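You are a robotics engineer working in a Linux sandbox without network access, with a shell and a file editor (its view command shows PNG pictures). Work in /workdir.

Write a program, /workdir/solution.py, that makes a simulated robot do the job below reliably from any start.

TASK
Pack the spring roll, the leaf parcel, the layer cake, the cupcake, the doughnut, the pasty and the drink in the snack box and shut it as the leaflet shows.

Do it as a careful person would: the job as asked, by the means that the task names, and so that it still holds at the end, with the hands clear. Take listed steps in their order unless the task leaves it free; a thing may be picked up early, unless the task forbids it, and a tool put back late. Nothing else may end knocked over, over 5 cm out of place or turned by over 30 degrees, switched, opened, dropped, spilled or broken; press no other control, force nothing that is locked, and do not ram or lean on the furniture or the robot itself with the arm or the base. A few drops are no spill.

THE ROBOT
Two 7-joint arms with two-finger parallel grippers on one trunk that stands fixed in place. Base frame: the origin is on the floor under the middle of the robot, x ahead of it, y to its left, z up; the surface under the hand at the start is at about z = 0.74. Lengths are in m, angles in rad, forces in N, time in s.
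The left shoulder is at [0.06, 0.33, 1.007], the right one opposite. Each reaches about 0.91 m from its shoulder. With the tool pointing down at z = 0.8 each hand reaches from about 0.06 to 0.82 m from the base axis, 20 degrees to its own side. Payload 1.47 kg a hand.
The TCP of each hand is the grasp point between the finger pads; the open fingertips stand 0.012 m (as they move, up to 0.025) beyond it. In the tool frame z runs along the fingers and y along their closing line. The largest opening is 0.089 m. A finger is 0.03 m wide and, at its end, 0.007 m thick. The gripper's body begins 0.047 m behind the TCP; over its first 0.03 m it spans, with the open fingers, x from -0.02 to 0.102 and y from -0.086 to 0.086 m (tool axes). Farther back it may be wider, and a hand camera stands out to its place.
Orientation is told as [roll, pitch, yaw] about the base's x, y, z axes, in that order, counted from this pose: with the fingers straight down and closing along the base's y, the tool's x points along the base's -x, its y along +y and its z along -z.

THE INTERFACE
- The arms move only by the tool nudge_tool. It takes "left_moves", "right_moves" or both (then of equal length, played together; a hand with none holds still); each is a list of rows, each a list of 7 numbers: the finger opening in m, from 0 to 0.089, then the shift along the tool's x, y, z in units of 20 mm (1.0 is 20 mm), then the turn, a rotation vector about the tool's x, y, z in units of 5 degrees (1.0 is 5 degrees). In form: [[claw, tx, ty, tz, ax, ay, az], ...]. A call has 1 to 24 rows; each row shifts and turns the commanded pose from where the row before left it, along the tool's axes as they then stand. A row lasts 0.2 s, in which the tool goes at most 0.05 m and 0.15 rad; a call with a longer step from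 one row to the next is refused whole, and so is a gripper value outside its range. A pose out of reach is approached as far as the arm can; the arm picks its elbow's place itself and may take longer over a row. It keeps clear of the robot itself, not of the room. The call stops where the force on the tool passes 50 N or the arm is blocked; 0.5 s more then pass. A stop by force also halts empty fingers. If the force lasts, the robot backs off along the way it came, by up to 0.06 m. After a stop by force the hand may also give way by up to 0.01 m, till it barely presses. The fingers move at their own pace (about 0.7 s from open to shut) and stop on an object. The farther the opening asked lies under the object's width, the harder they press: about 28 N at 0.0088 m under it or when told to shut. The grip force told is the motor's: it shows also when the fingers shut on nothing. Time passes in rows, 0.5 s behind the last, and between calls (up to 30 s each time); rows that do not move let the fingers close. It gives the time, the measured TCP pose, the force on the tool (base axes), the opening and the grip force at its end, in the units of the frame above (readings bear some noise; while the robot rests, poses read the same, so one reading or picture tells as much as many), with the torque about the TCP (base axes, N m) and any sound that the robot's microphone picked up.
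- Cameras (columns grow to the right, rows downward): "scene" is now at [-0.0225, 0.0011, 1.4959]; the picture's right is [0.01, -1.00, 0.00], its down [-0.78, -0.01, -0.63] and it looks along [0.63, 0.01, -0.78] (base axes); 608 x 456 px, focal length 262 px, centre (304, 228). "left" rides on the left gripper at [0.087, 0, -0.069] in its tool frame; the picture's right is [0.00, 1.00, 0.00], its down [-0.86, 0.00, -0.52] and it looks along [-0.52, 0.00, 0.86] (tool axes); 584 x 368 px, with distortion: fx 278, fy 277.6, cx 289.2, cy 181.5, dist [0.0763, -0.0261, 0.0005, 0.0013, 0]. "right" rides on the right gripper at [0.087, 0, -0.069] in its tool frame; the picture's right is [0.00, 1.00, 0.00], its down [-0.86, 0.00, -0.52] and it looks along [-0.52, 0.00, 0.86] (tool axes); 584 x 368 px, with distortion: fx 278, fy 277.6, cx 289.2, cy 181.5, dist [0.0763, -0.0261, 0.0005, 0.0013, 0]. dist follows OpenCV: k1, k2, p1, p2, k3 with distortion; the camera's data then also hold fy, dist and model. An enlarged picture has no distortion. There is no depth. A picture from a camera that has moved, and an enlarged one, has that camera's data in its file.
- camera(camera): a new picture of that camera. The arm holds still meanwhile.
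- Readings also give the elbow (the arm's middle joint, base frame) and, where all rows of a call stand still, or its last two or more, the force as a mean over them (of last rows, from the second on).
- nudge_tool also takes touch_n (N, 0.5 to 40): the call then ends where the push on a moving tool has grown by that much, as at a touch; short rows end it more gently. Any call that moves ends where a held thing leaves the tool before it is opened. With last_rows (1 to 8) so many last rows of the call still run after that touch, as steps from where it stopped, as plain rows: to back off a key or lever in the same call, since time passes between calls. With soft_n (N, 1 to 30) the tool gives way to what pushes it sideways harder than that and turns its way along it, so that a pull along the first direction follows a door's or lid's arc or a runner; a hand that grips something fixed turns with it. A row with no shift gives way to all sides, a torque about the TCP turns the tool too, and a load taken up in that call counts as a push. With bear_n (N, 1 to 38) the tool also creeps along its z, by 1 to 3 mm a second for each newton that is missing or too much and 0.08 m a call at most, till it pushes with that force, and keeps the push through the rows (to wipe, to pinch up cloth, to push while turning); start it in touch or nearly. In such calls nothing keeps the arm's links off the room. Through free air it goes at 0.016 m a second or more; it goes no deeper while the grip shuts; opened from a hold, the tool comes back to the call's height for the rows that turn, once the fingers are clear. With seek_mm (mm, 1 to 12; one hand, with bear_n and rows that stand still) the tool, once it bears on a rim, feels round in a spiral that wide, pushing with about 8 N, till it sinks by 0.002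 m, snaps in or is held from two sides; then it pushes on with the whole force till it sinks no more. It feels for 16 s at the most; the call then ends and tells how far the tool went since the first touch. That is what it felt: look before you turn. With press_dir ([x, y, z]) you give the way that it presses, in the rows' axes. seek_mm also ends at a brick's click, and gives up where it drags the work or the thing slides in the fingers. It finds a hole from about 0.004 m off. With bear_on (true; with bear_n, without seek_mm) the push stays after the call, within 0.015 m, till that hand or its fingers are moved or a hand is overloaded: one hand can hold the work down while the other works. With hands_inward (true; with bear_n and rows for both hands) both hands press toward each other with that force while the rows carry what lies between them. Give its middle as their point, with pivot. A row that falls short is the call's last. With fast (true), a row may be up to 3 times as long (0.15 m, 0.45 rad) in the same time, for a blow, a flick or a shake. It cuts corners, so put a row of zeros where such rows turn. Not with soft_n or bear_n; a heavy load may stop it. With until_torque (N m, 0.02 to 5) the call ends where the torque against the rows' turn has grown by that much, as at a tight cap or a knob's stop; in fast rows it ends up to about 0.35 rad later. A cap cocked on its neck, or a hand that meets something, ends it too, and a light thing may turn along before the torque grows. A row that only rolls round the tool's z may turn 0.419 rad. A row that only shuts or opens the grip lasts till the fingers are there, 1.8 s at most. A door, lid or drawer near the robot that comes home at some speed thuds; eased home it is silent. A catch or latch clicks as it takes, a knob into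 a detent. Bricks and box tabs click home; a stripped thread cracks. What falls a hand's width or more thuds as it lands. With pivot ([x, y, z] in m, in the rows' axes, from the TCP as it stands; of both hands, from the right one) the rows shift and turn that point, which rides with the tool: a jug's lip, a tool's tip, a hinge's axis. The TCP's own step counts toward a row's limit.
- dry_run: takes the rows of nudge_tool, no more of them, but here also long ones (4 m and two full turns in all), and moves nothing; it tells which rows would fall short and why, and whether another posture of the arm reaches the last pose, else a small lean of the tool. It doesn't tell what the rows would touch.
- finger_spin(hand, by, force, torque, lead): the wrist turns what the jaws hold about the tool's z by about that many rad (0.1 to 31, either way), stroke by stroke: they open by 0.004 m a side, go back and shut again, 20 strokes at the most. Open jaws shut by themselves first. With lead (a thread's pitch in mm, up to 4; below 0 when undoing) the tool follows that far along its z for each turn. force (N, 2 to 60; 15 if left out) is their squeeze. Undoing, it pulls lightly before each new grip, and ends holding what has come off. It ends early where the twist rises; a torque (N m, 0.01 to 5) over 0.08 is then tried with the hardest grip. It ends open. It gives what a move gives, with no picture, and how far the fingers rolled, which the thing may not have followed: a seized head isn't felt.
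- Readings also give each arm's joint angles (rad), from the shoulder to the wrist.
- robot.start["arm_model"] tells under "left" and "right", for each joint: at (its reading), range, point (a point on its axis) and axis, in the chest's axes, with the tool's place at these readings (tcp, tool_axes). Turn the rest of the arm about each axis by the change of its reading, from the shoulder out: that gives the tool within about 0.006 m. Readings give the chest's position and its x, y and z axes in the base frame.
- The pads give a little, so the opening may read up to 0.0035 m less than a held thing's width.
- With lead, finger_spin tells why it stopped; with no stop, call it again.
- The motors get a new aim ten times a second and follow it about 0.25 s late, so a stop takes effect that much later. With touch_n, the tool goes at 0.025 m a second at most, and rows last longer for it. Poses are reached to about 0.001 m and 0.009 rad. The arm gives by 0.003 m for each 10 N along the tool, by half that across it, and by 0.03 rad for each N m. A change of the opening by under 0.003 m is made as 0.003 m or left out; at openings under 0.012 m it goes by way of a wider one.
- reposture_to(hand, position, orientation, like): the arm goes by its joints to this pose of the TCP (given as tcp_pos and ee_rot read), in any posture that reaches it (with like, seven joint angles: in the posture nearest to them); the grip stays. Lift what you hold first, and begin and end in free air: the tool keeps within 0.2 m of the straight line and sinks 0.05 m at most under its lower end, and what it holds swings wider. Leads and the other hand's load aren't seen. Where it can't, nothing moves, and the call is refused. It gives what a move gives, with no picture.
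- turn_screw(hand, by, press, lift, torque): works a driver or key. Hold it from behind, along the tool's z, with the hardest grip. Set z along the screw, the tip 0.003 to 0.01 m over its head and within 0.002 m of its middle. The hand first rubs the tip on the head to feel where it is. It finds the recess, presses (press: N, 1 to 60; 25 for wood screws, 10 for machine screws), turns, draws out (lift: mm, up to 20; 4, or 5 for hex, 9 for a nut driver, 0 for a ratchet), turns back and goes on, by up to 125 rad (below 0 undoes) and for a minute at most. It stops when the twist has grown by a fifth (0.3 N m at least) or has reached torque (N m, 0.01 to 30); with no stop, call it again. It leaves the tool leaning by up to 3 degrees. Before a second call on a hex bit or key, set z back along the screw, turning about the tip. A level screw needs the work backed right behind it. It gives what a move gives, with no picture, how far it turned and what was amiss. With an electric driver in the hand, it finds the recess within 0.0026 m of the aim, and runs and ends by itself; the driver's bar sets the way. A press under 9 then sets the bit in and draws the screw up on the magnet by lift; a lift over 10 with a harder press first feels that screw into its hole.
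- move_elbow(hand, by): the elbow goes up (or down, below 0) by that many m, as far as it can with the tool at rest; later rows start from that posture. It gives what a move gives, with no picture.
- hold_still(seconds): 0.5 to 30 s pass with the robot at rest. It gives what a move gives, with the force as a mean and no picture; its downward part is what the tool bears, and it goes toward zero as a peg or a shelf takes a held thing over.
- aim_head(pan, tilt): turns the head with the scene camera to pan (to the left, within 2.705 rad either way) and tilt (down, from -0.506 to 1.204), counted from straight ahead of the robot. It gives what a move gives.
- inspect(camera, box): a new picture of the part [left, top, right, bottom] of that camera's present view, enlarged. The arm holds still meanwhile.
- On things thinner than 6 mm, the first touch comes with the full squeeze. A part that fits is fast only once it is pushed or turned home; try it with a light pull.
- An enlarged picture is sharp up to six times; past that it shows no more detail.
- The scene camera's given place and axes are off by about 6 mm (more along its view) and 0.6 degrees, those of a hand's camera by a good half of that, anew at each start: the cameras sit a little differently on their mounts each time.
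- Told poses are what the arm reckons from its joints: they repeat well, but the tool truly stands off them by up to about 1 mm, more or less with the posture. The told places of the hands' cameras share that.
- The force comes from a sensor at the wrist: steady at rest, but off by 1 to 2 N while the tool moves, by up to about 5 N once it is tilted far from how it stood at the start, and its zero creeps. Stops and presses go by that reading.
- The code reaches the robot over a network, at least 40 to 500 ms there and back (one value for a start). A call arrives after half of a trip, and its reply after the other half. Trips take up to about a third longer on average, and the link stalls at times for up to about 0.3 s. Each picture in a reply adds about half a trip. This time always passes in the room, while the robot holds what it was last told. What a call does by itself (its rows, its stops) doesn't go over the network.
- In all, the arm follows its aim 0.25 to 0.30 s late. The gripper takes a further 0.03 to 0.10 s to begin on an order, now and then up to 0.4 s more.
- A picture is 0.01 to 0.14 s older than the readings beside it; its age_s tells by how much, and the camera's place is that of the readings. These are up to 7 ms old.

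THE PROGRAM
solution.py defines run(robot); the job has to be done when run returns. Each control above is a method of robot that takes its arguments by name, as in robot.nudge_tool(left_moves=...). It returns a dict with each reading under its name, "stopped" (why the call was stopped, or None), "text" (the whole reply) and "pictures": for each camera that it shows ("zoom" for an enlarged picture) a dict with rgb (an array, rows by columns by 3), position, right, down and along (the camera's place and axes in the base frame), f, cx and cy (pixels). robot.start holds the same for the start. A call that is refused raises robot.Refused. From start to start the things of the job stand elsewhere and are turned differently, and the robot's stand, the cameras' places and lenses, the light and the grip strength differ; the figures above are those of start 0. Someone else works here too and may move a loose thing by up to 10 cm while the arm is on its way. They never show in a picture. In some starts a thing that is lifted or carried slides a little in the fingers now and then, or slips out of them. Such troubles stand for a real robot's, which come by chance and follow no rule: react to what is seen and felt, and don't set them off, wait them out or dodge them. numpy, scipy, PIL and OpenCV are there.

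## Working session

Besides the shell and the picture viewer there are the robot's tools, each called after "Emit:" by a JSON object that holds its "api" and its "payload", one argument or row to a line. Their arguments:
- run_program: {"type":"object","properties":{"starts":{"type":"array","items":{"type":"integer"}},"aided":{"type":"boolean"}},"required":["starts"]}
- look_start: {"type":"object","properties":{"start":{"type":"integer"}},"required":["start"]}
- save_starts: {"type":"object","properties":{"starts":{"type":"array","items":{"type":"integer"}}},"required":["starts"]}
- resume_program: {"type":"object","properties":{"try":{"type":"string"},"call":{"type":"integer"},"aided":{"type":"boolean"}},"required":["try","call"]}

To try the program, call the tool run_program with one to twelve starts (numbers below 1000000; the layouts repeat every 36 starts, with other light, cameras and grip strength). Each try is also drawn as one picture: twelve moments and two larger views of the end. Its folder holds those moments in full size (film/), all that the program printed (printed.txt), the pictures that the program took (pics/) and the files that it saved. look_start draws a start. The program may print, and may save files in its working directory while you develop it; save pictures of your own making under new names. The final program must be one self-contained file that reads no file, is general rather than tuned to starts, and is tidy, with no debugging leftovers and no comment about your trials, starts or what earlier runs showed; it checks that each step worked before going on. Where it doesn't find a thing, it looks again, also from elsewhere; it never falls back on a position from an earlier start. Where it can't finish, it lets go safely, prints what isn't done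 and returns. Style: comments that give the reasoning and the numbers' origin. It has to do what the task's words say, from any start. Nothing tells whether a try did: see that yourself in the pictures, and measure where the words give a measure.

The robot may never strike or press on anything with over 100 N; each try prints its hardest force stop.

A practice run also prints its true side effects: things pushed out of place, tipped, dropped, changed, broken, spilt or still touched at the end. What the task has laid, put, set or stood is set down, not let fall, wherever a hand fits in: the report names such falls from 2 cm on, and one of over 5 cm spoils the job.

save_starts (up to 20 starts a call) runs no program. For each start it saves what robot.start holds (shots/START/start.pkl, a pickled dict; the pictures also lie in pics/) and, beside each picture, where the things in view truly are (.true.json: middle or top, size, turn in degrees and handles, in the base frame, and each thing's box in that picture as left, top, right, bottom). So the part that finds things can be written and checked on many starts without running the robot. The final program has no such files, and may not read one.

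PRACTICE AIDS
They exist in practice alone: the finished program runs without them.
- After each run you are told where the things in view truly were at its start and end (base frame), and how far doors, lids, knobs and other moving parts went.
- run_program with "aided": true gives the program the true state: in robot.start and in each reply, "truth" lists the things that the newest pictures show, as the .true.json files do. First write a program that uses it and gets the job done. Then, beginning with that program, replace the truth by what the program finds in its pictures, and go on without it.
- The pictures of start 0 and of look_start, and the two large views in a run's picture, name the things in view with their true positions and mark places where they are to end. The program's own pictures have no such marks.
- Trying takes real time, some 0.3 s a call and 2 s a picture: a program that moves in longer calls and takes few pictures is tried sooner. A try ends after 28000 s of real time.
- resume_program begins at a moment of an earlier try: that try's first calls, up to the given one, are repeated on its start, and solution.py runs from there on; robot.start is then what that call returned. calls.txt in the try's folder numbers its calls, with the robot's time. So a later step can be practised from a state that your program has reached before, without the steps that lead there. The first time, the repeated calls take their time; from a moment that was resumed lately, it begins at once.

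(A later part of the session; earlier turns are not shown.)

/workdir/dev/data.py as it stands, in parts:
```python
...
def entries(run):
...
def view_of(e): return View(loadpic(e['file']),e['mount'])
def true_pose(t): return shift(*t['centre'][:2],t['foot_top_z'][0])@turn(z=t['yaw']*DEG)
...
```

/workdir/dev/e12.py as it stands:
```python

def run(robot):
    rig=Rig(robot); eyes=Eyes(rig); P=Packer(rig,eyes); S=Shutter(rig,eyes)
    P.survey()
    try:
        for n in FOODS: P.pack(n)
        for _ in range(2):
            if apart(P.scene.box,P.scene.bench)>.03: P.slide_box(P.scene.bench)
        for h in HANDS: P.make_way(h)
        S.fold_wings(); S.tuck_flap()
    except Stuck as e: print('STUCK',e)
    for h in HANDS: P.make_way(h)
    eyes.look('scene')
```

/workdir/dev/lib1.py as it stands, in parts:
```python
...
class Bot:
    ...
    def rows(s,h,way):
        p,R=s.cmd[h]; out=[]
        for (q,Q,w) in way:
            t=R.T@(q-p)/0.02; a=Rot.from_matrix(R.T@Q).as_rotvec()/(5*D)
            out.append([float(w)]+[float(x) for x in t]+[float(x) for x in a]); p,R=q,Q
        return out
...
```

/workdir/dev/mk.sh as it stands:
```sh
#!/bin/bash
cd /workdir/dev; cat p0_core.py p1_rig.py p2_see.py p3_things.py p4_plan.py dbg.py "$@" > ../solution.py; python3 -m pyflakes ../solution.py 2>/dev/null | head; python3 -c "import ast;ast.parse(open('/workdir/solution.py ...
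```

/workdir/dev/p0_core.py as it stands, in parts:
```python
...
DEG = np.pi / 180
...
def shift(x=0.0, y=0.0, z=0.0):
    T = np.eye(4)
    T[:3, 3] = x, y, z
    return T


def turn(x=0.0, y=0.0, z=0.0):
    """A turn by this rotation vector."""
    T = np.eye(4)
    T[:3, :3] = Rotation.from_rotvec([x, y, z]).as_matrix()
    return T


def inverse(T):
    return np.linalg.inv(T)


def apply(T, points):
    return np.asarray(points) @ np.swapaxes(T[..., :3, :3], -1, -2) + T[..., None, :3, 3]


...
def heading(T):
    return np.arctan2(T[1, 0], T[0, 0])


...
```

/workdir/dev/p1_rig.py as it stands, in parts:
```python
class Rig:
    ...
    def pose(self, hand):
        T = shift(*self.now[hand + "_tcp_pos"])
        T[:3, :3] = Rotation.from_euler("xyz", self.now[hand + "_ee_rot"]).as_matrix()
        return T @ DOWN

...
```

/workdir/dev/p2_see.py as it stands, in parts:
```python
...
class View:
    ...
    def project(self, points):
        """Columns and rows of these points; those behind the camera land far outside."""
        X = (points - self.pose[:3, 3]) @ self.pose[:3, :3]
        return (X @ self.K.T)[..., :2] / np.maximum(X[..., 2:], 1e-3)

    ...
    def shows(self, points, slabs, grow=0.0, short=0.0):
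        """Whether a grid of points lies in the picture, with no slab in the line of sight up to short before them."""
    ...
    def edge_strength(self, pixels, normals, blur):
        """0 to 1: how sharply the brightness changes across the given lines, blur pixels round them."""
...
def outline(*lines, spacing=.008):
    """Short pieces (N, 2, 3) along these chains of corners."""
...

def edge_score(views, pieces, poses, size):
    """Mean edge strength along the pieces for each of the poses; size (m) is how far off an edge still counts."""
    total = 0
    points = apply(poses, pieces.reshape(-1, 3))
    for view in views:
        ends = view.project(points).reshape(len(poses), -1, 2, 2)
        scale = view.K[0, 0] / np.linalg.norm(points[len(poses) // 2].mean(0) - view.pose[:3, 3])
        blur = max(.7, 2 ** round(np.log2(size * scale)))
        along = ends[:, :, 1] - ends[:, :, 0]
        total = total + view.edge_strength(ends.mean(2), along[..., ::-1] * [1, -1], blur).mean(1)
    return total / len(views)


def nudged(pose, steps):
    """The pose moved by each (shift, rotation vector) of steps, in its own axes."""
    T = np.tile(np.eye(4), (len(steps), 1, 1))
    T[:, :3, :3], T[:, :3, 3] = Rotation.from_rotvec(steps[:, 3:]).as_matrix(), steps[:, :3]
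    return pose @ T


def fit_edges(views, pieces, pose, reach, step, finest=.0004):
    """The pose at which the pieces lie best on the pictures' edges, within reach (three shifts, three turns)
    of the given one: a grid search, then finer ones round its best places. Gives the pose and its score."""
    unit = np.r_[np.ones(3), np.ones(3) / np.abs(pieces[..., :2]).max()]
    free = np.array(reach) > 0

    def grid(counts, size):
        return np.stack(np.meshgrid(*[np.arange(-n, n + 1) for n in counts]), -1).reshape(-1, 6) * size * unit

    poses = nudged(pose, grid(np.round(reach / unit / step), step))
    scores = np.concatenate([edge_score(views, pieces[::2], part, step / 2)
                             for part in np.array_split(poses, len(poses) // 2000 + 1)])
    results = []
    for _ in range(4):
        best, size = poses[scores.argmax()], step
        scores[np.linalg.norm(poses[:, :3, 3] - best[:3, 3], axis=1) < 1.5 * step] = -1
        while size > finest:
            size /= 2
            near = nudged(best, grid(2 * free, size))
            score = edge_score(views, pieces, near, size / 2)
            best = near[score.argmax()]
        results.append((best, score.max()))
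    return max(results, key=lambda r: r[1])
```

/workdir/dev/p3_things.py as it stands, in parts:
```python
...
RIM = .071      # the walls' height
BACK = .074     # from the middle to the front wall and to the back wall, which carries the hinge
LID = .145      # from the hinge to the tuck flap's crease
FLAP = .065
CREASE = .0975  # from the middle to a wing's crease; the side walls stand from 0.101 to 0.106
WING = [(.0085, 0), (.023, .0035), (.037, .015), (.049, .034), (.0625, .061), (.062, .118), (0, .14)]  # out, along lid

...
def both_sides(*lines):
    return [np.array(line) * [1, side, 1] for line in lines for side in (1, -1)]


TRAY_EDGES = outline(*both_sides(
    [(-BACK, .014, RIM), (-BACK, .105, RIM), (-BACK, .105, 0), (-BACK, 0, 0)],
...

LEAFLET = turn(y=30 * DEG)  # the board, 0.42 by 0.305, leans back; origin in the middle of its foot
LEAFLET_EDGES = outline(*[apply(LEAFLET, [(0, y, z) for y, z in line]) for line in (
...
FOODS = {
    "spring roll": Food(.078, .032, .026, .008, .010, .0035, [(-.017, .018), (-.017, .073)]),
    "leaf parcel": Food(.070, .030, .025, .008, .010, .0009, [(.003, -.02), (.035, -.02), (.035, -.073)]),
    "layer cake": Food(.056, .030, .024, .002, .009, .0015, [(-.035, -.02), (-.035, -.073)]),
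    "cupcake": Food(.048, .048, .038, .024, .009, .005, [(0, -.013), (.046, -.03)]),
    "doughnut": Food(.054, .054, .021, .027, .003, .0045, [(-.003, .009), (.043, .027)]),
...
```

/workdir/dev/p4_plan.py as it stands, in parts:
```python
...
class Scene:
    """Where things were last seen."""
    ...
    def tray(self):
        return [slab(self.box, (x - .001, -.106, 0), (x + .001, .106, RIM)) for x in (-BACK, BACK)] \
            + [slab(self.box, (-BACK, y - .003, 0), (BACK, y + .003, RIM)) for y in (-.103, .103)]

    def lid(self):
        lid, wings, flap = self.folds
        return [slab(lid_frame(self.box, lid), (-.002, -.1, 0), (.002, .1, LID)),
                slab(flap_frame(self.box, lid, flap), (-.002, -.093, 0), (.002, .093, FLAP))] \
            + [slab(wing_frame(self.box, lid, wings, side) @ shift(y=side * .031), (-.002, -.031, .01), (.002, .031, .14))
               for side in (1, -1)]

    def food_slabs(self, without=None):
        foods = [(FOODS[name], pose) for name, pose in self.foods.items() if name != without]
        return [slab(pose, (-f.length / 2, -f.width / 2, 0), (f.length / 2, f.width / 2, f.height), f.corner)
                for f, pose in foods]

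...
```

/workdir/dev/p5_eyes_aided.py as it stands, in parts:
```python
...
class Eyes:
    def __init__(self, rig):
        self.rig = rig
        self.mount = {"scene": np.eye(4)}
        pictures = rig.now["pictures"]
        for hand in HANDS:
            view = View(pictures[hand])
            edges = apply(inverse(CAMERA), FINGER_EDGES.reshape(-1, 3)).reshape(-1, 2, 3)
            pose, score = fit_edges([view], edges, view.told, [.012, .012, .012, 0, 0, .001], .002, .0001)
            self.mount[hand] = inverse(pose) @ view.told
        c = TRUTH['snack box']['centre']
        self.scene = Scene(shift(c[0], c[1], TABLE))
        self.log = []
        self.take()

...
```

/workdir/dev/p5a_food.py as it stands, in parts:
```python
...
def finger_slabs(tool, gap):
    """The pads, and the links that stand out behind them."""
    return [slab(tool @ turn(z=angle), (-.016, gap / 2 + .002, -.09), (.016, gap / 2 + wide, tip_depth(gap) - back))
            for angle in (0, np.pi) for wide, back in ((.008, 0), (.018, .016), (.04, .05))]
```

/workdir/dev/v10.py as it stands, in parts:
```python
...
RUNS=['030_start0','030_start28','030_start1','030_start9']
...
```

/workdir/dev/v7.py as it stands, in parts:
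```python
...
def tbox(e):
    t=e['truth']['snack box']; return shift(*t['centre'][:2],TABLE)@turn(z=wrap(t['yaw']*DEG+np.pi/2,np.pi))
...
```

```bash
cd /workdir/dev; cat v1.py | head -20; python3 - <<'E'
s=open('p3_things.py').read()
i=s.index('TRAY_EDGES ='); j=s.index('LEAFLET = turn')
s=s[:i]+'''SHARP_EDGES = outline(*both_sides(  # the tray's rim, corners and foot, and the wings' outline
    [(-.073, .014, RIM), (-.073, .105, RIM)], [(-BACK, .1055, RIM), (-BACK, .1055, 0), (-BACK, 0, 0)],
    [(-BACK, .1068, RIM), (BACK, .1068, RIM)], [(-BACK, .101, RIM), (BACK, .101, RIM)],
    [(-BACK, .1055, 0), (BACK, .1055, 0)], [(BACK, CREASE + s, RIM + t) for s, t in WING]))
BOX_EDGES = np.concatenate([SHARP_EDGES, outline(*both_sides(  # with the shaded creases inside, and the flap
    [(-.05, .1, .002), (.073, .1, .002), (.073, 0, .002)], [(.073, .1, .002), (.073, .1, RIM)],
    [(BACK, y, RIM + LID + z) for y, z in ((.093, 0), (.093, .044), (.087, .059), (.072, FLAP), (0, FLAP))]))])

'''+s[j:]
s=s.replace('WING = [(.0085, 0), (.023, .0035), (.037, .015), (.049, .034), (.0625, .061), (.062, .118), (0, .14)]','WING = [(.0085, 0), (.022, .005), (.0355, .017), (.047, .035), (.0625, .063), (.0625, .118), (0, .14)]')
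open('p3_things.py','w').write(s)
s=open('p2_see.py').read()
s=s.replace('''def fit_edges(views, pieces, pose, reach, step, finest=.0004):
    """The pose at which the pieces lie best on the pictures' edges, within reach (three shifts, three turns)
    of the given one: a grid search, then finer ones round its best places. Gives the pose and its score."""
''','''def fit_edges(view, pieces, pose, reach, step, finest=.0004, stay=0.0):
    """The pose at which the pieces lie best on the picture's edges, within reach (three shifts, three turns)
    of the given one: a grid search, then finer ones round its best places. Gives the pose and its score.
    stay (score a square metre) keeps it from drifting along edges that leave a direction open."""
''')
s=s.replace('''    poses = nudged(pose, grid(np.round(reach / unit / step), step))
    scores = np.concatenate([edge_score(views, pieces[::2], part, step / 2)
                             for part in np.array_split(poses, len(poses) // 2000 + 1)])
''','''    def worth(poses, size):
        return edge_score(view, pieces, poses, size / 2) - stay * np.square(poses[:, :3, 3] - pose[:3, 3]).sum(1)

    poses = nudged(pose, grid(np.round(reach / unit / step), step))
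    scores = np.concatenate([worth(part, step) for part in np.array_split(poses, len(poses) // 2000 + 1)])
''')
s=s.replace("score = edge_score(views, pieces, near, size / 2)","score = worth(near, size)")
i=s.index('def edge_score'); j=s.index('def nudged')
s=s[:i]+'''def edge_score(view, pieces, poses, size):
    """Mean edge strength along the pieces for each of the poses; size (m) is how far off an edge still counts."""
    points = apply(poses, pieces.reshape(-1, 3))
    ends = view.project(points).reshape(len(poses), -1, 2, 2)
    scale = view.K[0, 0] / np.linalg.norm(points[len(poses) // 2].mean(0) - view.pose[:3, 3])
    along = ends[:, :, 1] - ends[:, :, 0]
    return view.edge_strength(ends.mean(2), along[..., ::-1] * [1, -1], max(.7, 2 ** round(np.log2(size * scale)))).mean(1)


'''+s[j:]
open('p2_see.py','w').write(s)
E
sed -i 's/fit_edges(\[view\]/fit_edges(view/' p5_eyes_aided.py data.py
cat > v15.py <<'E'
from v10 import *
def refine(view,box,others):
    sc=Scene(box); mids=apply(box,SHARP_EDGES.mean(1))[None]
    pieces=SHARP_EDGES[view.shows(mids,sc.tray()+sc.lid()+others,short=.015)[0]]
    if len(pieces)<20: return box,0,len(pieces)
    return *fit_edges(view,pieces,box,[.009,.009,0,0,0,.05],.003,stay=.6/len(pieces)/.004**2),len(pieces)
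def others_of(e):
    sc=Scene(tbox(e)); sc.foods={k:true_pose(t) for k,t in e['truth'].items() if k in FOODS and k in e['seen']}; c=e['camera']
    return sc.food_slabs()+(finger_slabs(e['aim'][c],e['gap'][c]) if c!='scene' else [])
if __name__=='__main__':
  rng=np.random.default_rng(0); rows=[]; print(len(SHARP_EDGES))
  for r in RUNS:
    for e in entries(r)[:78]:
        if e['camera']=='scene': continue
        v=view_of(e); B=tbox(e); P,s,n=refine(v,B@shift(*rng.uniform(-.004,.004,2))@turn(z=rng.uniform(-.02,.02)),others_of(e))
        if s==0: continue
        a=rng.uniform(0,7); _,s2,n2=refine(v,B@shift(*np.array([np.cos(a),np.sin(a)])*rng.uniform(.03,.1)),others_of(e))
        d=inverse(B)@P; rows.append((r[4:],e['tag'][:24],e['camera'],n,s,*d[:2,3]*1e3,heading(d)/DEG,np.linalg.norm(v.pose[:3,3]-B[:3,3]),s2,n2))
  X=np.array([r[3:] for r in rows])
  for lo,hi in((20,35),(35,50),(50,70),(70,100),(100,300)):
    m=(X[:,0]>=lo)&(X[:,0]<hi); er=np.hypot(X[m,2],X[m,3]); m2=(X[:,7]>=lo)&(X[:,7]<hi)
    print(lo,m.sum(),'score',np.percentile(X[m,1],[0,10,50]).round(2),'moved',np.percentile(X[m2,6],[50,90,100]).round(2),'err',np.percentile(er,[50,90,100]).round(1),'yaw',np.percentile(abs(X[m,4]),[50,90,100]).round(1))
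  for r in rows:
    if r[3]>=35 and (np.hypot(r[5],r[6])>3.5 or r[4]<.35): print(r[:3],np.round(r[3:9],2))
E
python3 v15.py
```

```text
from lib1 import *
o=pickle.load(open('../runs/006_start0/grip.pkl','rb'))
ims=[]
for k in [0,2,3,4]:
    z,(p,R),w=o[k]
    # resample on the tool's middle plane, 0.25 mm a pixel
    a,bz=np.meshgrid(np.arange(-0.11,0.11,0.0004),np.arange(-0.13,0.04,0.0004))
    ax=R[:,1] if k<4 else R[:,0]
    X=p+a[...,None]*ax+bz[...,None]*R[:,2]
    u,v=proj(z,X)
    im=cv2.remap(z['rgb'],u.astype('f'),v.astype('f'),cv2.INTER_LINEAR)
    im=(255*(im/255.)**0.6).astype('u1')
    for g in range(-100,101,20):
        x=int((g/1000+0.11)/0.0004); im[:,x]=im[:,x]*0.6+np.array([100,0,0]); cv2.putText(im,str(g),(x,12),0,0.35,(255,0,0))
    for g in range(-120,41,20):
        y=min(int((g/1000+0.13)/0.0004),im.shape[0]-1); im[y]=im[y]*0.6+np.array([100,0,0]); cv2.putText(im,str(g),(0,y),0,0.35,(255,0,0))
    ims.append(im)
W=np.vstack([np.hstack(ims[:2]),np.hstack(ims[2:])])
z=o[5][0]['rgb']; W=np.hstack([W,np.pad(z,((0,W.shape[0]-z.shape[0]),(0,0),(0,0)))])
cv2.imwrite('../pics/a.png',W[...,::-1])
226
20 59 score [0.28 0.52 0.62] moved [0.1  0.3  0.38] err [2.5 5.6 8.9] yaw [0.6 1.8 5.7]
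35 12 score [0.31 0.33 0.56] moved [0.13 0.35 0.45] err [1.5 4.5 6.4] yaw [0.4 1.1 1.6]
50 14 score [0.49 0.51 0.61] moved [0.11 0.31 0.35] err [1.2 1.9 2.5] yaw [0.3 0.6 0.8]
70 27 score [0.53 0.55 0.57] moved [0.09 0.23 0.38] err [1.2 1.7 4.3] yaw [0.3 0.4 0.4]
100 65 score [0.42 0.52 0.6 ] moved [0.12 0.23 0.34] err [1.1 1.7 4.3] yaw [0.2 0.4 0.7]
('start0', 'in_hand put doughnut ', 'left') [94.    0.58  1.7  -3.93  0.18  0.36]
('start0', 'in_hand put doughnut ', 'left') [78.    0.59  1.66 -3.96  0.2   0.36]
('start0', 'put set_aside doughnut ', 'left') [100.     0.61   1.89  -3.89   0.06   0.36]
('start28', 'in_hand put doughnut ', 'left') [39.    0.31 -6.23 -1.56  0.54  0.4 ]
('start28', 'put set_aside doughnut ', 'left') [39.    0.33  2.19  4.18 -1.62  0.4 ]
('start28', 'pick pack drink 0', 'left') [36.    0.33 -0.25  0.74  0.62  0.39]
```

```bash
cd /workdir/dev; ls -la; cat mk.sh; wc -l p*.py e12.py
```

```text
total 8340
drwxr-xr-x 2 agent agent    4096 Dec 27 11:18 .
drwxr-xr-x 7 agent agent    4096 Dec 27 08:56 ..
-rwxr-xr-x 1 agent agent     365 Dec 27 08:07 all.sh
-rw-r--r-- 1 agent agent    1666 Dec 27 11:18 data.py
-rw-r--r-- 1 agent agent    4047 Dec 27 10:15 dbg.py
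-rw-r--r-- 1 agent agent    1190 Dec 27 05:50 e1.py
-rw-r--r-- 1 agent agent    2193 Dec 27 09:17 e10.py
-rw-r--r-- 1 agent agent     560 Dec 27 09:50 e11.py
-rw-r--r-- 1 agent agent     431 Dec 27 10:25 e12.py
-rw-r--r-- 1 agent agent     954 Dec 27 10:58 e13.py
-rw-r--r-- 1 agent agent    2160 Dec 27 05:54 e2.py
-rw-r--r-- 1 agent agent    2184 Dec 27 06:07 e3.py
-rw-r--r-- 1 agent agent     796 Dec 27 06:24 e4.py
-rw-r--r-- 1 agent agent    2533 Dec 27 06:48 e5.py
-rw-r--r-- 1 agent agent    1683 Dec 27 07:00 e6.py
-rw-r--r-- 1 agent agent     288 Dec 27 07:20 e7.py
-rw-r--r-- 1 agent agent    1239 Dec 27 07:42 e8.py
-rw-r--r-- 1 agent agent     766 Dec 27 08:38 e9.py
-rw-r--r-- 1 agent agent    3269 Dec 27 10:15 fake.py
-rw-r--r-- 1 agent agent    1494 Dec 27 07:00 geo.py
-rw-r--r-- 1 agent agent    1942 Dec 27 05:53 kin0.py
-rw-r--r-- 1 agent agent  135391 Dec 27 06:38 l0.pkl
-rw-r--r-- 1 agent agent  152639 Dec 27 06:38 l1.pkl
-rw-r--r-- 1 agent agent    5530 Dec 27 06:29 lay.py
-rw-r--r-- 1 agent agent    5882 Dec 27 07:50 leaflets.pkl
-rw-r--r-- 1 agent agent    3308 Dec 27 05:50 lib0.py
-rw-r--r-- 1 agent agent    7340 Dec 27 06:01 lib1.py
-rwxr-xr-x 1 agent agent     244 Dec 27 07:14 mk.sh
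-rw-r--r-- 1 agent agent   19294 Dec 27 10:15 old_p6.py
-rw-r--r-- 1 agent agent    5459 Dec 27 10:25 old_p7.py
-rw-r--r-- 1 agent agent    7289 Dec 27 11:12 p0_core.py
-rw-r--r-- 1 agent agent    3808 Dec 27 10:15 p1_rig.py
-rw-r--r-- 1 agent agent    5833 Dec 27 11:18 p2_see.py
-rw-r--r-- 1 agent agent    3736 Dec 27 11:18 p3_things.py
-rw-r--r-- 1 agent agent    9670 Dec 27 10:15 p4_plan.py
-rw-r--r-- 1 agent agent    3037 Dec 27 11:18 p5_eyes_aided.py
-rw-r--r-- 1 agent agent    5039 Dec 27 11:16 p5a_food.py
-rw-r--r-- 1 agent agent   21796 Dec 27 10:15 p6_pack.py
-rw-r--r-- 1 agent agent    1113 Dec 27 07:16 p6a_grasps.py
-rw-r--r-- 1 agent agent    5774 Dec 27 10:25 p7_shut.py
-rw-r--r-- 1 agent agent 2466450 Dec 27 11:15 rims.pkl
-rw-r--r-- 1 agent agent  444788 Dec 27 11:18 rows.pkl
-rw-r--r-- 1 agent agent 4980492 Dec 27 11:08 samples.pkl
-rw-r--r-- 1 agent agent     957 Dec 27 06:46 t1.py
-rw-r--r-- 1 agent agent     639 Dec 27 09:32 t10.py
-rw-r--r-- 1 agent agent     735 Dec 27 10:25 t11.py
-rw-r--r-- 1 agent agent    1265 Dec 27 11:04 t12.py
-rw-r--r-- 1 agent agent     913 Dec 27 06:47 t2.py
-rw-r--r-- 1 agent agent     735 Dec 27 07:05 t3.py
-rw-r--r-- 1 agent agent     609 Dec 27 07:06 t4.py
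-rw-r--r-- 1 agent agent    1398 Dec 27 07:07 t5.py
-rw-r--r-- 1 agent agent    1887 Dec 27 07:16 t6.py
-rw-r--r-- 1 agent agent    1292 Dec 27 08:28 t7.py
-rw-r--r-- 1 agent agent     648 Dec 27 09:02 t8.py
-rw-r--r-- 1 agent agent     949 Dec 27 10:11 t9.py
-rw-r--r-- 1 agent agent    1143 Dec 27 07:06 util.py
-rw-r--r-- 1 agent agent     994 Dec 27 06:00 v1.py
-rw-r--r-- 1 agent agent    1694 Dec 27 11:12 v10.py
-rw-r--r-- 1 agent agent     697 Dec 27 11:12 v11.py
-rw-r--r-- 1 agent agent    1766 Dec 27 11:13 v12.py
-rw-r--r-- 1 agent agent    1495 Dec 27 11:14 v13.py
-rw-r--r-- 1 agent agent     787 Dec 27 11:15 v14.py
-rw-r--r-- 1 agent agent    1691 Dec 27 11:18 v15.py
-rw-r--r-- 1 agent agent     964 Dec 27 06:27 v2.py
-rw-r--r-- 1 agent agent     690 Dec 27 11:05 v3.py
-rw-r--r-- 1 agent agent    2698 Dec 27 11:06 v4.py
-rw-r--r-- 1 agent agent    1096 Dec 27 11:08 v5.py
-rw-r--r-- 1 agent agent    1521 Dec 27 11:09 v6.py
-rw-r--r-- 1 agent agent     611 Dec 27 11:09 v7.py
-rw-r--r-- 1 agent agent    2529 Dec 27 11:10 v8.py
-rw-r--r-- 1 agent agent    1338 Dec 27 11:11 v9.py
#!/bin/bash
cd /workdir/dev; cat p0_core.py p1_rig.py p2_see.py p3_things.py p4_plan.py dbg.py "$@" > ../solution.py; python3 -m pyflakes ../solution.py 2>/dev/null | head; python3 -c "import ast;ast.parse(open('/workdir/solution.py').read())"
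  163 p0_core.py
   77 p1_rig.py
  109 p2_see.py
   65 p3_things.py
  192 p4_plan.py
   57 p5_eyes_aided.py
   85 p5a_food.py
  396 p6_pack.py
   19 p6a_grasps.py
  107 p7_shut.py
   13 e12.py
 1283 total
```

```bash
cd /workdir/dev; cat p0_core.py p1_rig.py p2_see.py
```

```text
from collections import namedtuple
from copy import copy
from itertools import chain, islice, product

import cv2
import numpy as np
from scipy.optimize import least_squares
from scipy.spatial.transform import Rotation

DEG = np.pi / 180
HANDS = ("left", "right")
SIDE = {"left": 1, "right": -1}
TABLE = 0.74


# ---------------------------------------------------------------- poses (4 x 4 matrices, stackable)

def shift(x=0.0, y=0.0, z=0.0):
    T = np.eye(4)
    T[:3, 3] = x, y, z
    return T


def turn(x=0.0, y=0.0, z=0.0):
    """A turn by this rotation vector."""
    T = np.eye(4)
    T[:3, :3] = Rotation.from_rotvec([x, y, z]).as_matrix()
    return T


def inverse(T):
    return np.linalg.inv(T)


def apply(T, points):
    return np.asarray(points) @ np.swapaxes(T[..., :3, :3], -1, -2) + T[..., None, :3, 3]


def rotvec(T):
    return Rotation.from_matrix(T[..., :3, :3]).as_rotvec()


def blend(A, B, s):
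    """The pose at share s of the straight way from A to B."""
    T = A @ turn(*s * rotvec(inverse(A) @ B))
    T[:3, 3] = A[:3, 3] + s * (B[:3, 3] - A[:3, 3])
    return T


def heading(T):
    return np.arctan2(T[1, 0], T[0, 0])


def apart(A, B):
    return np.linalg.norm(A[:3, 3] - B[:3, 3])


def wrap(angle, period=2 * np.pi):
    return (angle + period / 2) % period - period / 2


DOWN = np.diag([-1.0, 1.0, -1.0, 1.0])  # fingers down, closing along y, camera toward the robot
CAMERA = shift(.087, 0, -.0693) @ turn(y=-np.arcsin(.5165)) @ turn(z=90 * DEG)  # in tool axes, as the task gives it


# ---------------------------------------------------------------- the robot's shape and joints

def tip_depth(gap):
    """How far the fingertips stand beyond the TCP: the fingers swing on links."""
    return np.interp(gap, [0, .03, .045, .06, .075, .089], [.024, .0248, .0233, .0208, .017, .012])


def hand_balls(gap):
    """Balls (x, y, z, radius; tool axes) that fill the gripper at this opening."""
    h, t = gap / 2, tip_depth(gap)
    a = np.interp(gap, [0, .03, .045, .06, .075, .089], [.85, .585, .45, .305, .155, 0])  # the links' swing
    knuckle = .035 + .053 * np.cos(a) - .021 * np.sin(a), -.091 + .053 * np.sin(a) + .021 * np.cos(a)
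    quarter = [(x, h + .0035, t - d, .0035) for x in (.004, .0125) for d in (.0035, .012)]
    quarter += [(.0125, h + .0035, t - .024, .0035), (.005, h + .007, t - .016, .007), (.009, h + .009, t - .032, .007),
                (.009, h + .011, t - .046, .007), (.008, h + .026, t - .061, .007), (.006, *knuckle, .008),
                (.006, (h + .026 + knuckle[0]) / 2, (t - .061 + knuckle[1]) / 2, .007),
                (.009, .031, -.068, .022), (.009, .031, -.115, .024)]
    balls = [(i * x, j * y, z, r) for x, y, z, r in quarter for i in (1, -1) for j in (1, -1)]
    balls += [(0, 0, -.077, .031), (.094, 0, -.084, .02), (.062, 0, -.11, .016), (-.04, 0, -.103, .025),
              (0, 0, -.16, .045), (0, 0, -.21, .047)]
    return np.array(balls)


class Arm:
    """One arm's joints as robot.start tells them. All methods take stacks of postures."""

    def __init__(self, model, chest, side):
        self.side = side
        self.at = np.array(model["at"])
        self.low, self.high = np.array(model["range"]).T
        self.point = np.array(model["point"]) + chest
        self.axis = np.array(model["axis"]) / np.linalg.norm(model["axis"], axis=1)[:, None]
        self.tool0 = shift(*(np.array(model["tcp"]) + chest))
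        self.tool0[:3, :3] = Rotation.from_matrix(np.transpose(model["tool_axes"])).as_matrix()
        self.twist = np.zeros((7, 4, 4))
        for S, p, a in zip(self.twist, self.point, self.axis):
            S[:3, :3], S[:3, 3] = np.cross(np.eye(3), a), np.cross(p, a)
        # Balls (link, centre, radius) along the upper arm, round the elbow and along the forearm.
        P, A = self.point, self.axis
        along = A[4] * np.sign(A[4] @ (P[4] - P[3]))
        self.balls = [(2, P[1] + s * (P[2] - P[1]), .06) for s in (.5, .8)]
        self.balls += [(3, P[3] + s * A[3], .055) for s in (-.065, 0, .065)]
        self.balls += [(4, P[4] - s * along, .05) for s in (0, .06, .12, .18, .24, .3)]
        self.balls += [(4, P[4] - s * along + b * A[5], .045) for s in (0, .07) for b in (-.05, .05)]
        self.balls += [(5, P[6] - .1 * self.tool0[:3, 2], .052)]

    def links(self, q):
        angle = (q - self.at)[..., None, None]
        T = np.eye(4) + np.sin(angle) * self.twist + (1 - np.cos(angle)) * (self.twist @ self.twist)
        for i in range(1, 7):
            T[..., i, :, :] = T[..., i - 1, :, :] @ T[..., i, :, :]
        return T

    def tool(self, q):
        return self.links(q)[..., 6, :, :] @ self.tool0

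    def follow(self, q, goal, steps=4, free=np.ones(7)):
        """Least joint motion from q to the tool pose goal, as the robot's own rows move.
        Gives the postures and whether each is on its goal and well inside the joints' ranges."""
        q = np.array(np.broadcast_to(q, goal.shape[:-2] + (7,)))
        for step in range(steps + 1):
            L = self.links(q)
            T = L[..., 6, :, :] @ self.tool0
            error = np.concatenate([goal[..., :3, 3] - T[..., :3, 3],
                                    rotvec(goal[..., :3, :3] @ np.swapaxes(T[..., :3, :3], -1, -2))], -1)
            if step == steps:
                break
            A = np.einsum("...kij,kj->...ki", L[..., :3, :3], self.axis)
            P = np.einsum("...kij,kj->...ki", L[..., :3, :3], self.point) + L[..., :3, 3]
            J = np.concatenate([np.cross(A, T[..., None, :3, 3] - P), A], -1) * free[:, None]
            dq = (J @ np.linalg.solve(np.swapaxes(J, -1, -2) @ J + 1e-5 * np.eye(6), error[..., None]))[..., 0]
            q += dq / np.maximum(1, np.abs(dq).max(-1, keepdims=True) / .5)
        return q, np.abs(error).max(-1) < 1e-3

    def sound(self, q):
        """Inside the joints' ranges, and the elbow bent enough that the tool can still go any way."""
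        return (np.minimum(q - self.low, self.high - q).min(-1) > .06) & (q[..., 3] > .72)

    def solve(self, goal, swivel):
        """Elbow-up postures for a stack of tool poses, with the third joint (the elbow's swivel) as given."""
        wrist = goal[:, :3, 3] - .247 * goal[:, :3, 2] - self.point[0]
        q = np.tile([0, .2, 0, 1.9, 0, 1.1, 0], (len(goal), 1))
        q[:, 0], q[:, 2] = np.arctan2(wrist[:, 1], wrist[:, 0]) * self.axis[0, 2], swivel
        free = np.array([1, 1, 0, 1, 1, 1, 1.])
        for _ in range(2):  # the last joint only rolls the tool: set it first, so that the wrist needn't flip
            rest = inverse(self.tool(q)) @ goal
            q[:, 6] += np.arctan2(rest[:, 1, 0] - rest[:, 0, 1], rest[:, 0, 0] + rest[:, 1, 1]) \
                * np.sign(self.axis[6] @ self.tool0[:3, 2])
            q, there = self.follow(q, goal, 6, free)
        q[:, [4, 6]] = wrap(q[:, [4, 6]])
        return q, there & self.sound(q)

    def shape(self, q, hand):
        """Centres and radii of the arm's balls and of hand (balls in tool axes)."""
        L = self.links(q)
        arm = [apply(L[..., link, :, :], [centre]) for link, centre, _ in self.balls]
        centres = np.concatenate(arm + [apply(L[..., 6, :, :] @ self.tool0, hand[:, :3])], -2)
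        return centres, np.r_[[b[2] for b in self.balls], hand[:, 3]]


class Rig:
    """The robot's calls, in terms of poses."""

    def __init__(self, robot):
        self.robot, self.now = robot, robot.start
        chest = np.array(robot.start["chest position"])
        self.arm = {h: Arm(robot.start["arm_model"][h], chest, SIDE[h]) for h in HANDS}
        self.aim = {h: self.pose(h) for h in HANDS}  # rows count from the commanded pose
        self.gap = {h: min(self.now[h + "_width"], .089) for h in HANDS}

    def pose(self, hand):
        T = shift(*self.now[hand + "_tcp_pos"])
        T[:3, :3] = Rotation.from_euler("xyz", self.now[hand + "_ee_rot"]).as_matrix()
        return T @ DOWN

    def joints(self, hand):
        return np.array(self.now[hand + "_joint angles"])

    def call(self, name, **arguments):
        reply = getattr(self.robot, name)(**arguments)
        self.now = {**self.now, **reply}
        return reply

    def arrived(self, reply, goals):
        """Books the commanded poses after a move and tells whether it ran to its end."""
        done = not reply["stopped"] and "out of reach" not in reply["text"]
        for hand, goal in goals.items():
            self.aim[hand] = goal if done else self.pose(hand)
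        return done

    def play(self, ways, **options):
        """ways: for each hand a list of (pose, opening), one a row."""
        for first in range(0, max(map(len, ways.values())), 24):
            moves, goals = {}, {}
            for hand, way in ways.items():
                rows, goals[hand] = [], self.aim[hand]
                for T, gap in way[first:first + 24]:
                    step = inverse(goals[hand]) @ T
                    rows.append([float(v) for v in (gap, *step[:3, 3] / .02, *rotvec(step) / (5 * DEG))])
                    goals[hand], self.gap[hand] = T, gap
                moves[hand + "_moves"] = rows
            if not self.arrived(self.call("nudge_tool", **moves, **options), goals):
                return False
        return True

    def line(self, start, goal, gap, step=.025):
        """Rows of a straight move; step is the way a row (0.2 s)."""
        count = max(np.linalg.norm(goal[:3, 3] - start[:3, 3]) / step,
                    np.linalg.norm(rotvec(inverse(start) @ goal)) / .12, 1)
        return [(blend(start, goal, s), gap) for s in np.linspace(0, 1, int(np.ceil(count)) + 1)[1:]]

    def glide(self, hand, goal, step=.025, **options):
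        """A straight move. A light hold flickers, and the call then ends as if the thing were lost:
        the move goes on from there, and the next picture tells whether it is."""
        for _ in range(4):
            done = self.play({hand: self.line(self.aim[hand], goal, self.gap[hand], step)}, **options)
            if done or "left the tool" not in self.now["text"]:
                break
        return done

    def fingers(self, **gaps):
        """Sets the openings. A call that tells of a loosened hold ends early, so it is given once more."""
        return any(self.play({h: [(self.aim[h], float(np.clip(gap, 0, .089)))] for h, gap in gaps.items()}) for _ in range(2))

    def swing(self, hand, q, goal=None, halvings=2):
        """Goes by the joints to posture q; goal is its exact tool pose. A long way that is refused is halved."""
        goal = self.arm[hand].tool(q) if goal is None else goal
        angles = Rotation.from_matrix((goal @ DOWN)[:3, :3]).as_euler("xyz")
        try:
            reply = self.call("reposture_to", hand=hand, position=goal[:3, 3].tolist(),
                              orientation=angles.tolist(), like=q.tolist())
        except self.robot.Refused:
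            return halvings > 0 and self.swing(hand, (self.joints(hand) + q) / 2, None, halvings - 1) \
                and self.swing(hand, q, goal, halvings - 1)
        return self.arrived(reply, {hand: goal})


# ---------------------------------------------------------------- pictures

class View:
    """A picture with its lens bend taken out, and the pose of its camera (x right, y down, z along)."""

    def __init__(self, picture, mount=np.eye(4)):
        self.rgb = np.ascontiguousarray(picture["rgb"])
        f = picture["f"]
        self.K = np.array([[f, 0, picture["cx"] - .5], [0, picture.get("fy", f), picture["cy"] - .5], [0, 0, 1]])
        self.frame = np.ones(self.rgb.shape[:2], np.float32)  # 1 where there is picture
        if picture.get("dist") is not None:
            self.rgb, self.frame = (cv2.undistort(image, self.K, np.array(picture["dist"])) for image in (self.rgb, self.frame))
        self.frame = cv2.erode(self.frame, np.ones((5, 5)), borderValue=0)
        self.told = shift(*picture["position"])
        self.told[:3, :3] = np.transpose([picture["right"], picture["down"], picture["along"]])
        self.pose = self.told @ mount
        self.slopes = {}

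    def project(self, points):
        """Columns and rows of these points; those behind the camera land far outside."""
        X = (points - self.pose[:3, 3]) @ self.pose[:3, :3]
        return (X @ self.K.T)[..., :2] / np.maximum(X[..., 2:], 1e-3)

    def on_level(self, pixels, z):
        rays = np.c_[pixels, np.ones(len(pixels))] @ (self.pose[:3, :3] @ inverse(self.K)).T
        return self.pose[:3, 3] + rays * (z - self.pose[2, 3]) / np.minimum(rays[:, 2:], -1e-3)

    def sample(self, image, points):
        """The values of a float image at a grid of points; 0 outside."""
        return cv2.remap(image, self.project(points).astype(np.float32), None, cv2.INTER_LINEAR)

    def shows(self, points, slabs, grow=0.0, short=0.0):
        """Whether a grid of points lies in the picture, with no slab in the line of sight up to short before them."""
        clear = self.sample(self.frame, points) > .99
        rays = points - self.pose[:3, 3]
        end = 1 - short / np.linalg.norm(rays, axis=-1)
        for pose, half, _ in slabs:
            origin, ray = (self.pose[:3, 3] - pose[:3, 3]) @ pose[:3, :3], rays @ pose[:3, :3] + 1e-12
            middle, reach = -origin / ray, (half + grow) / np.abs(ray)
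            clear &= np.maximum((middle - reach).max(-1), 0) > np.minimum((middle + reach).min(-1), end)
        return clear

    def edge_strength(self, pixels, normals, blur):
        """0 to 1: how sharply the brightness changes across the given lines, blur pixels round them."""
        if blur not in self.slopes:
            grey = cv2.GaussianBlur(np.log(self.rgb.mean(2, dtype=np.float32) + 12), (0, 0), .8)
            gx, gy = np.gradient(grey)[::-1]
            size = gx * gx + gy * gy + .02 ** 2  # 2 % a pixel is about the grain: weaker slopes fade out
            tensor = np.dstack([gx * gx - gy * gy, 2 * gx * gy]) / size[..., None]  # by the doubled angle
            self.slopes[blur] = cv2.GaussianBlur(tensor * np.minimum(size, .15 ** 2)[..., None] ** .25 / .15 ** .5, (0, 0), blur)
        T = cv2.remap(self.slopes[blur], pixels.astype(np.float32), None, cv2.INTER_LINEAR)
        nx, ny = normals[..., 0], normals[..., 1]
        return (T[..., 0] * (nx * nx - ny * ny) + T[..., 1] * 2 * nx * ny) / (nx * nx + ny * ny + 1e-12)


def outline(*lines, spacing=.008):
    """Short pieces (N, 2, 3) along these chains of corners."""
    pieces = []
    for line in map(np.array, lines):
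        for a, b in zip(line, line[1:]):
            points = np.linspace(a, b, max(2, round(np.linalg.norm(b - a) / spacing) + 1))
            pieces += list(zip(points, points[1:]))
    return np.array(pieces)


def edge_score(view, pieces, poses, size):
    """Mean edge strength along the pieces for each of the poses; size (m) is how far off an edge still counts."""
    points = apply(poses, pieces.reshape(-1, 3))
    ends = view.project(points).reshape(len(poses), -1, 2, 2)
    scale = view.K[0, 0] / np.linalg.norm(points[len(poses) // 2].mean(0) - view.pose[:3, 3])
    along = ends[:, :, 1] - ends[:, :, 0]
    return view.edge_strength(ends.mean(2), along[..., ::-1] * [1, -1], max(.7, 2 ** round(np.log2(size * scale)))).mean(1)


def nudged(pose, steps):
    """The pose moved by each (shift, rotation vector) of steps, in its own axes."""
    T = np.tile(np.eye(4), (len(steps), 1, 1))
    T[:, :3, :3], T[:, :3, 3] = Rotation.from_rotvec(steps[:, 3:]).as_matrix(), steps[:, :3]
    return pose @ T


def fit_edges(view, pieces, pose, reach, step, finest=.0004, stay=0.0):
    """The pose at which the pieces lie best on the picture's edges, within reach (three shifts, three turns)
    of the given one: a grid search, then finer ones round its best places. Gives the pose and its score.
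    stay (score a square metre) keeps it from drifting along edges that leave a direction open."""
    unit = np.r_[np.ones(3), np.ones(3) / np.abs(pieces[..., :2]).max()]
    free = np.array(reach) > 0

    def grid(counts, size):
        return np.stack(np.meshgrid(*[np.arange(-n, n + 1) for n in counts]), -1).reshape(-1, 6) * size * unit

    def worth(poses, size):
        return edge_score(view, pieces, poses, size / 2) - stay * np.square(poses[:, :3, 3] - pose[:3, 3]).sum(1)

    poses = nudged(pose, grid(np.round(reach / unit / step), step))
    scores = np.concatenate([worth(part, step) for part in np.array_split(poses, len(poses) // 2000 + 1)])
    results = []
    for _ in range(4):
        best, size = poses[scores.argmax()], step
        scores[np.linalg.norm(poses[:, :3, 3] - best[:3, 3], axis=1) < 1.5 * step] = -1
        while size > finest:
            size /= 2
            near = nudged(best, grid(2 * free, size))
            score = worth(near, size)
            best = near[score.argmax()]
        results.append((best, score.max()))
    return max(results, key=lambda r: r[1])
```

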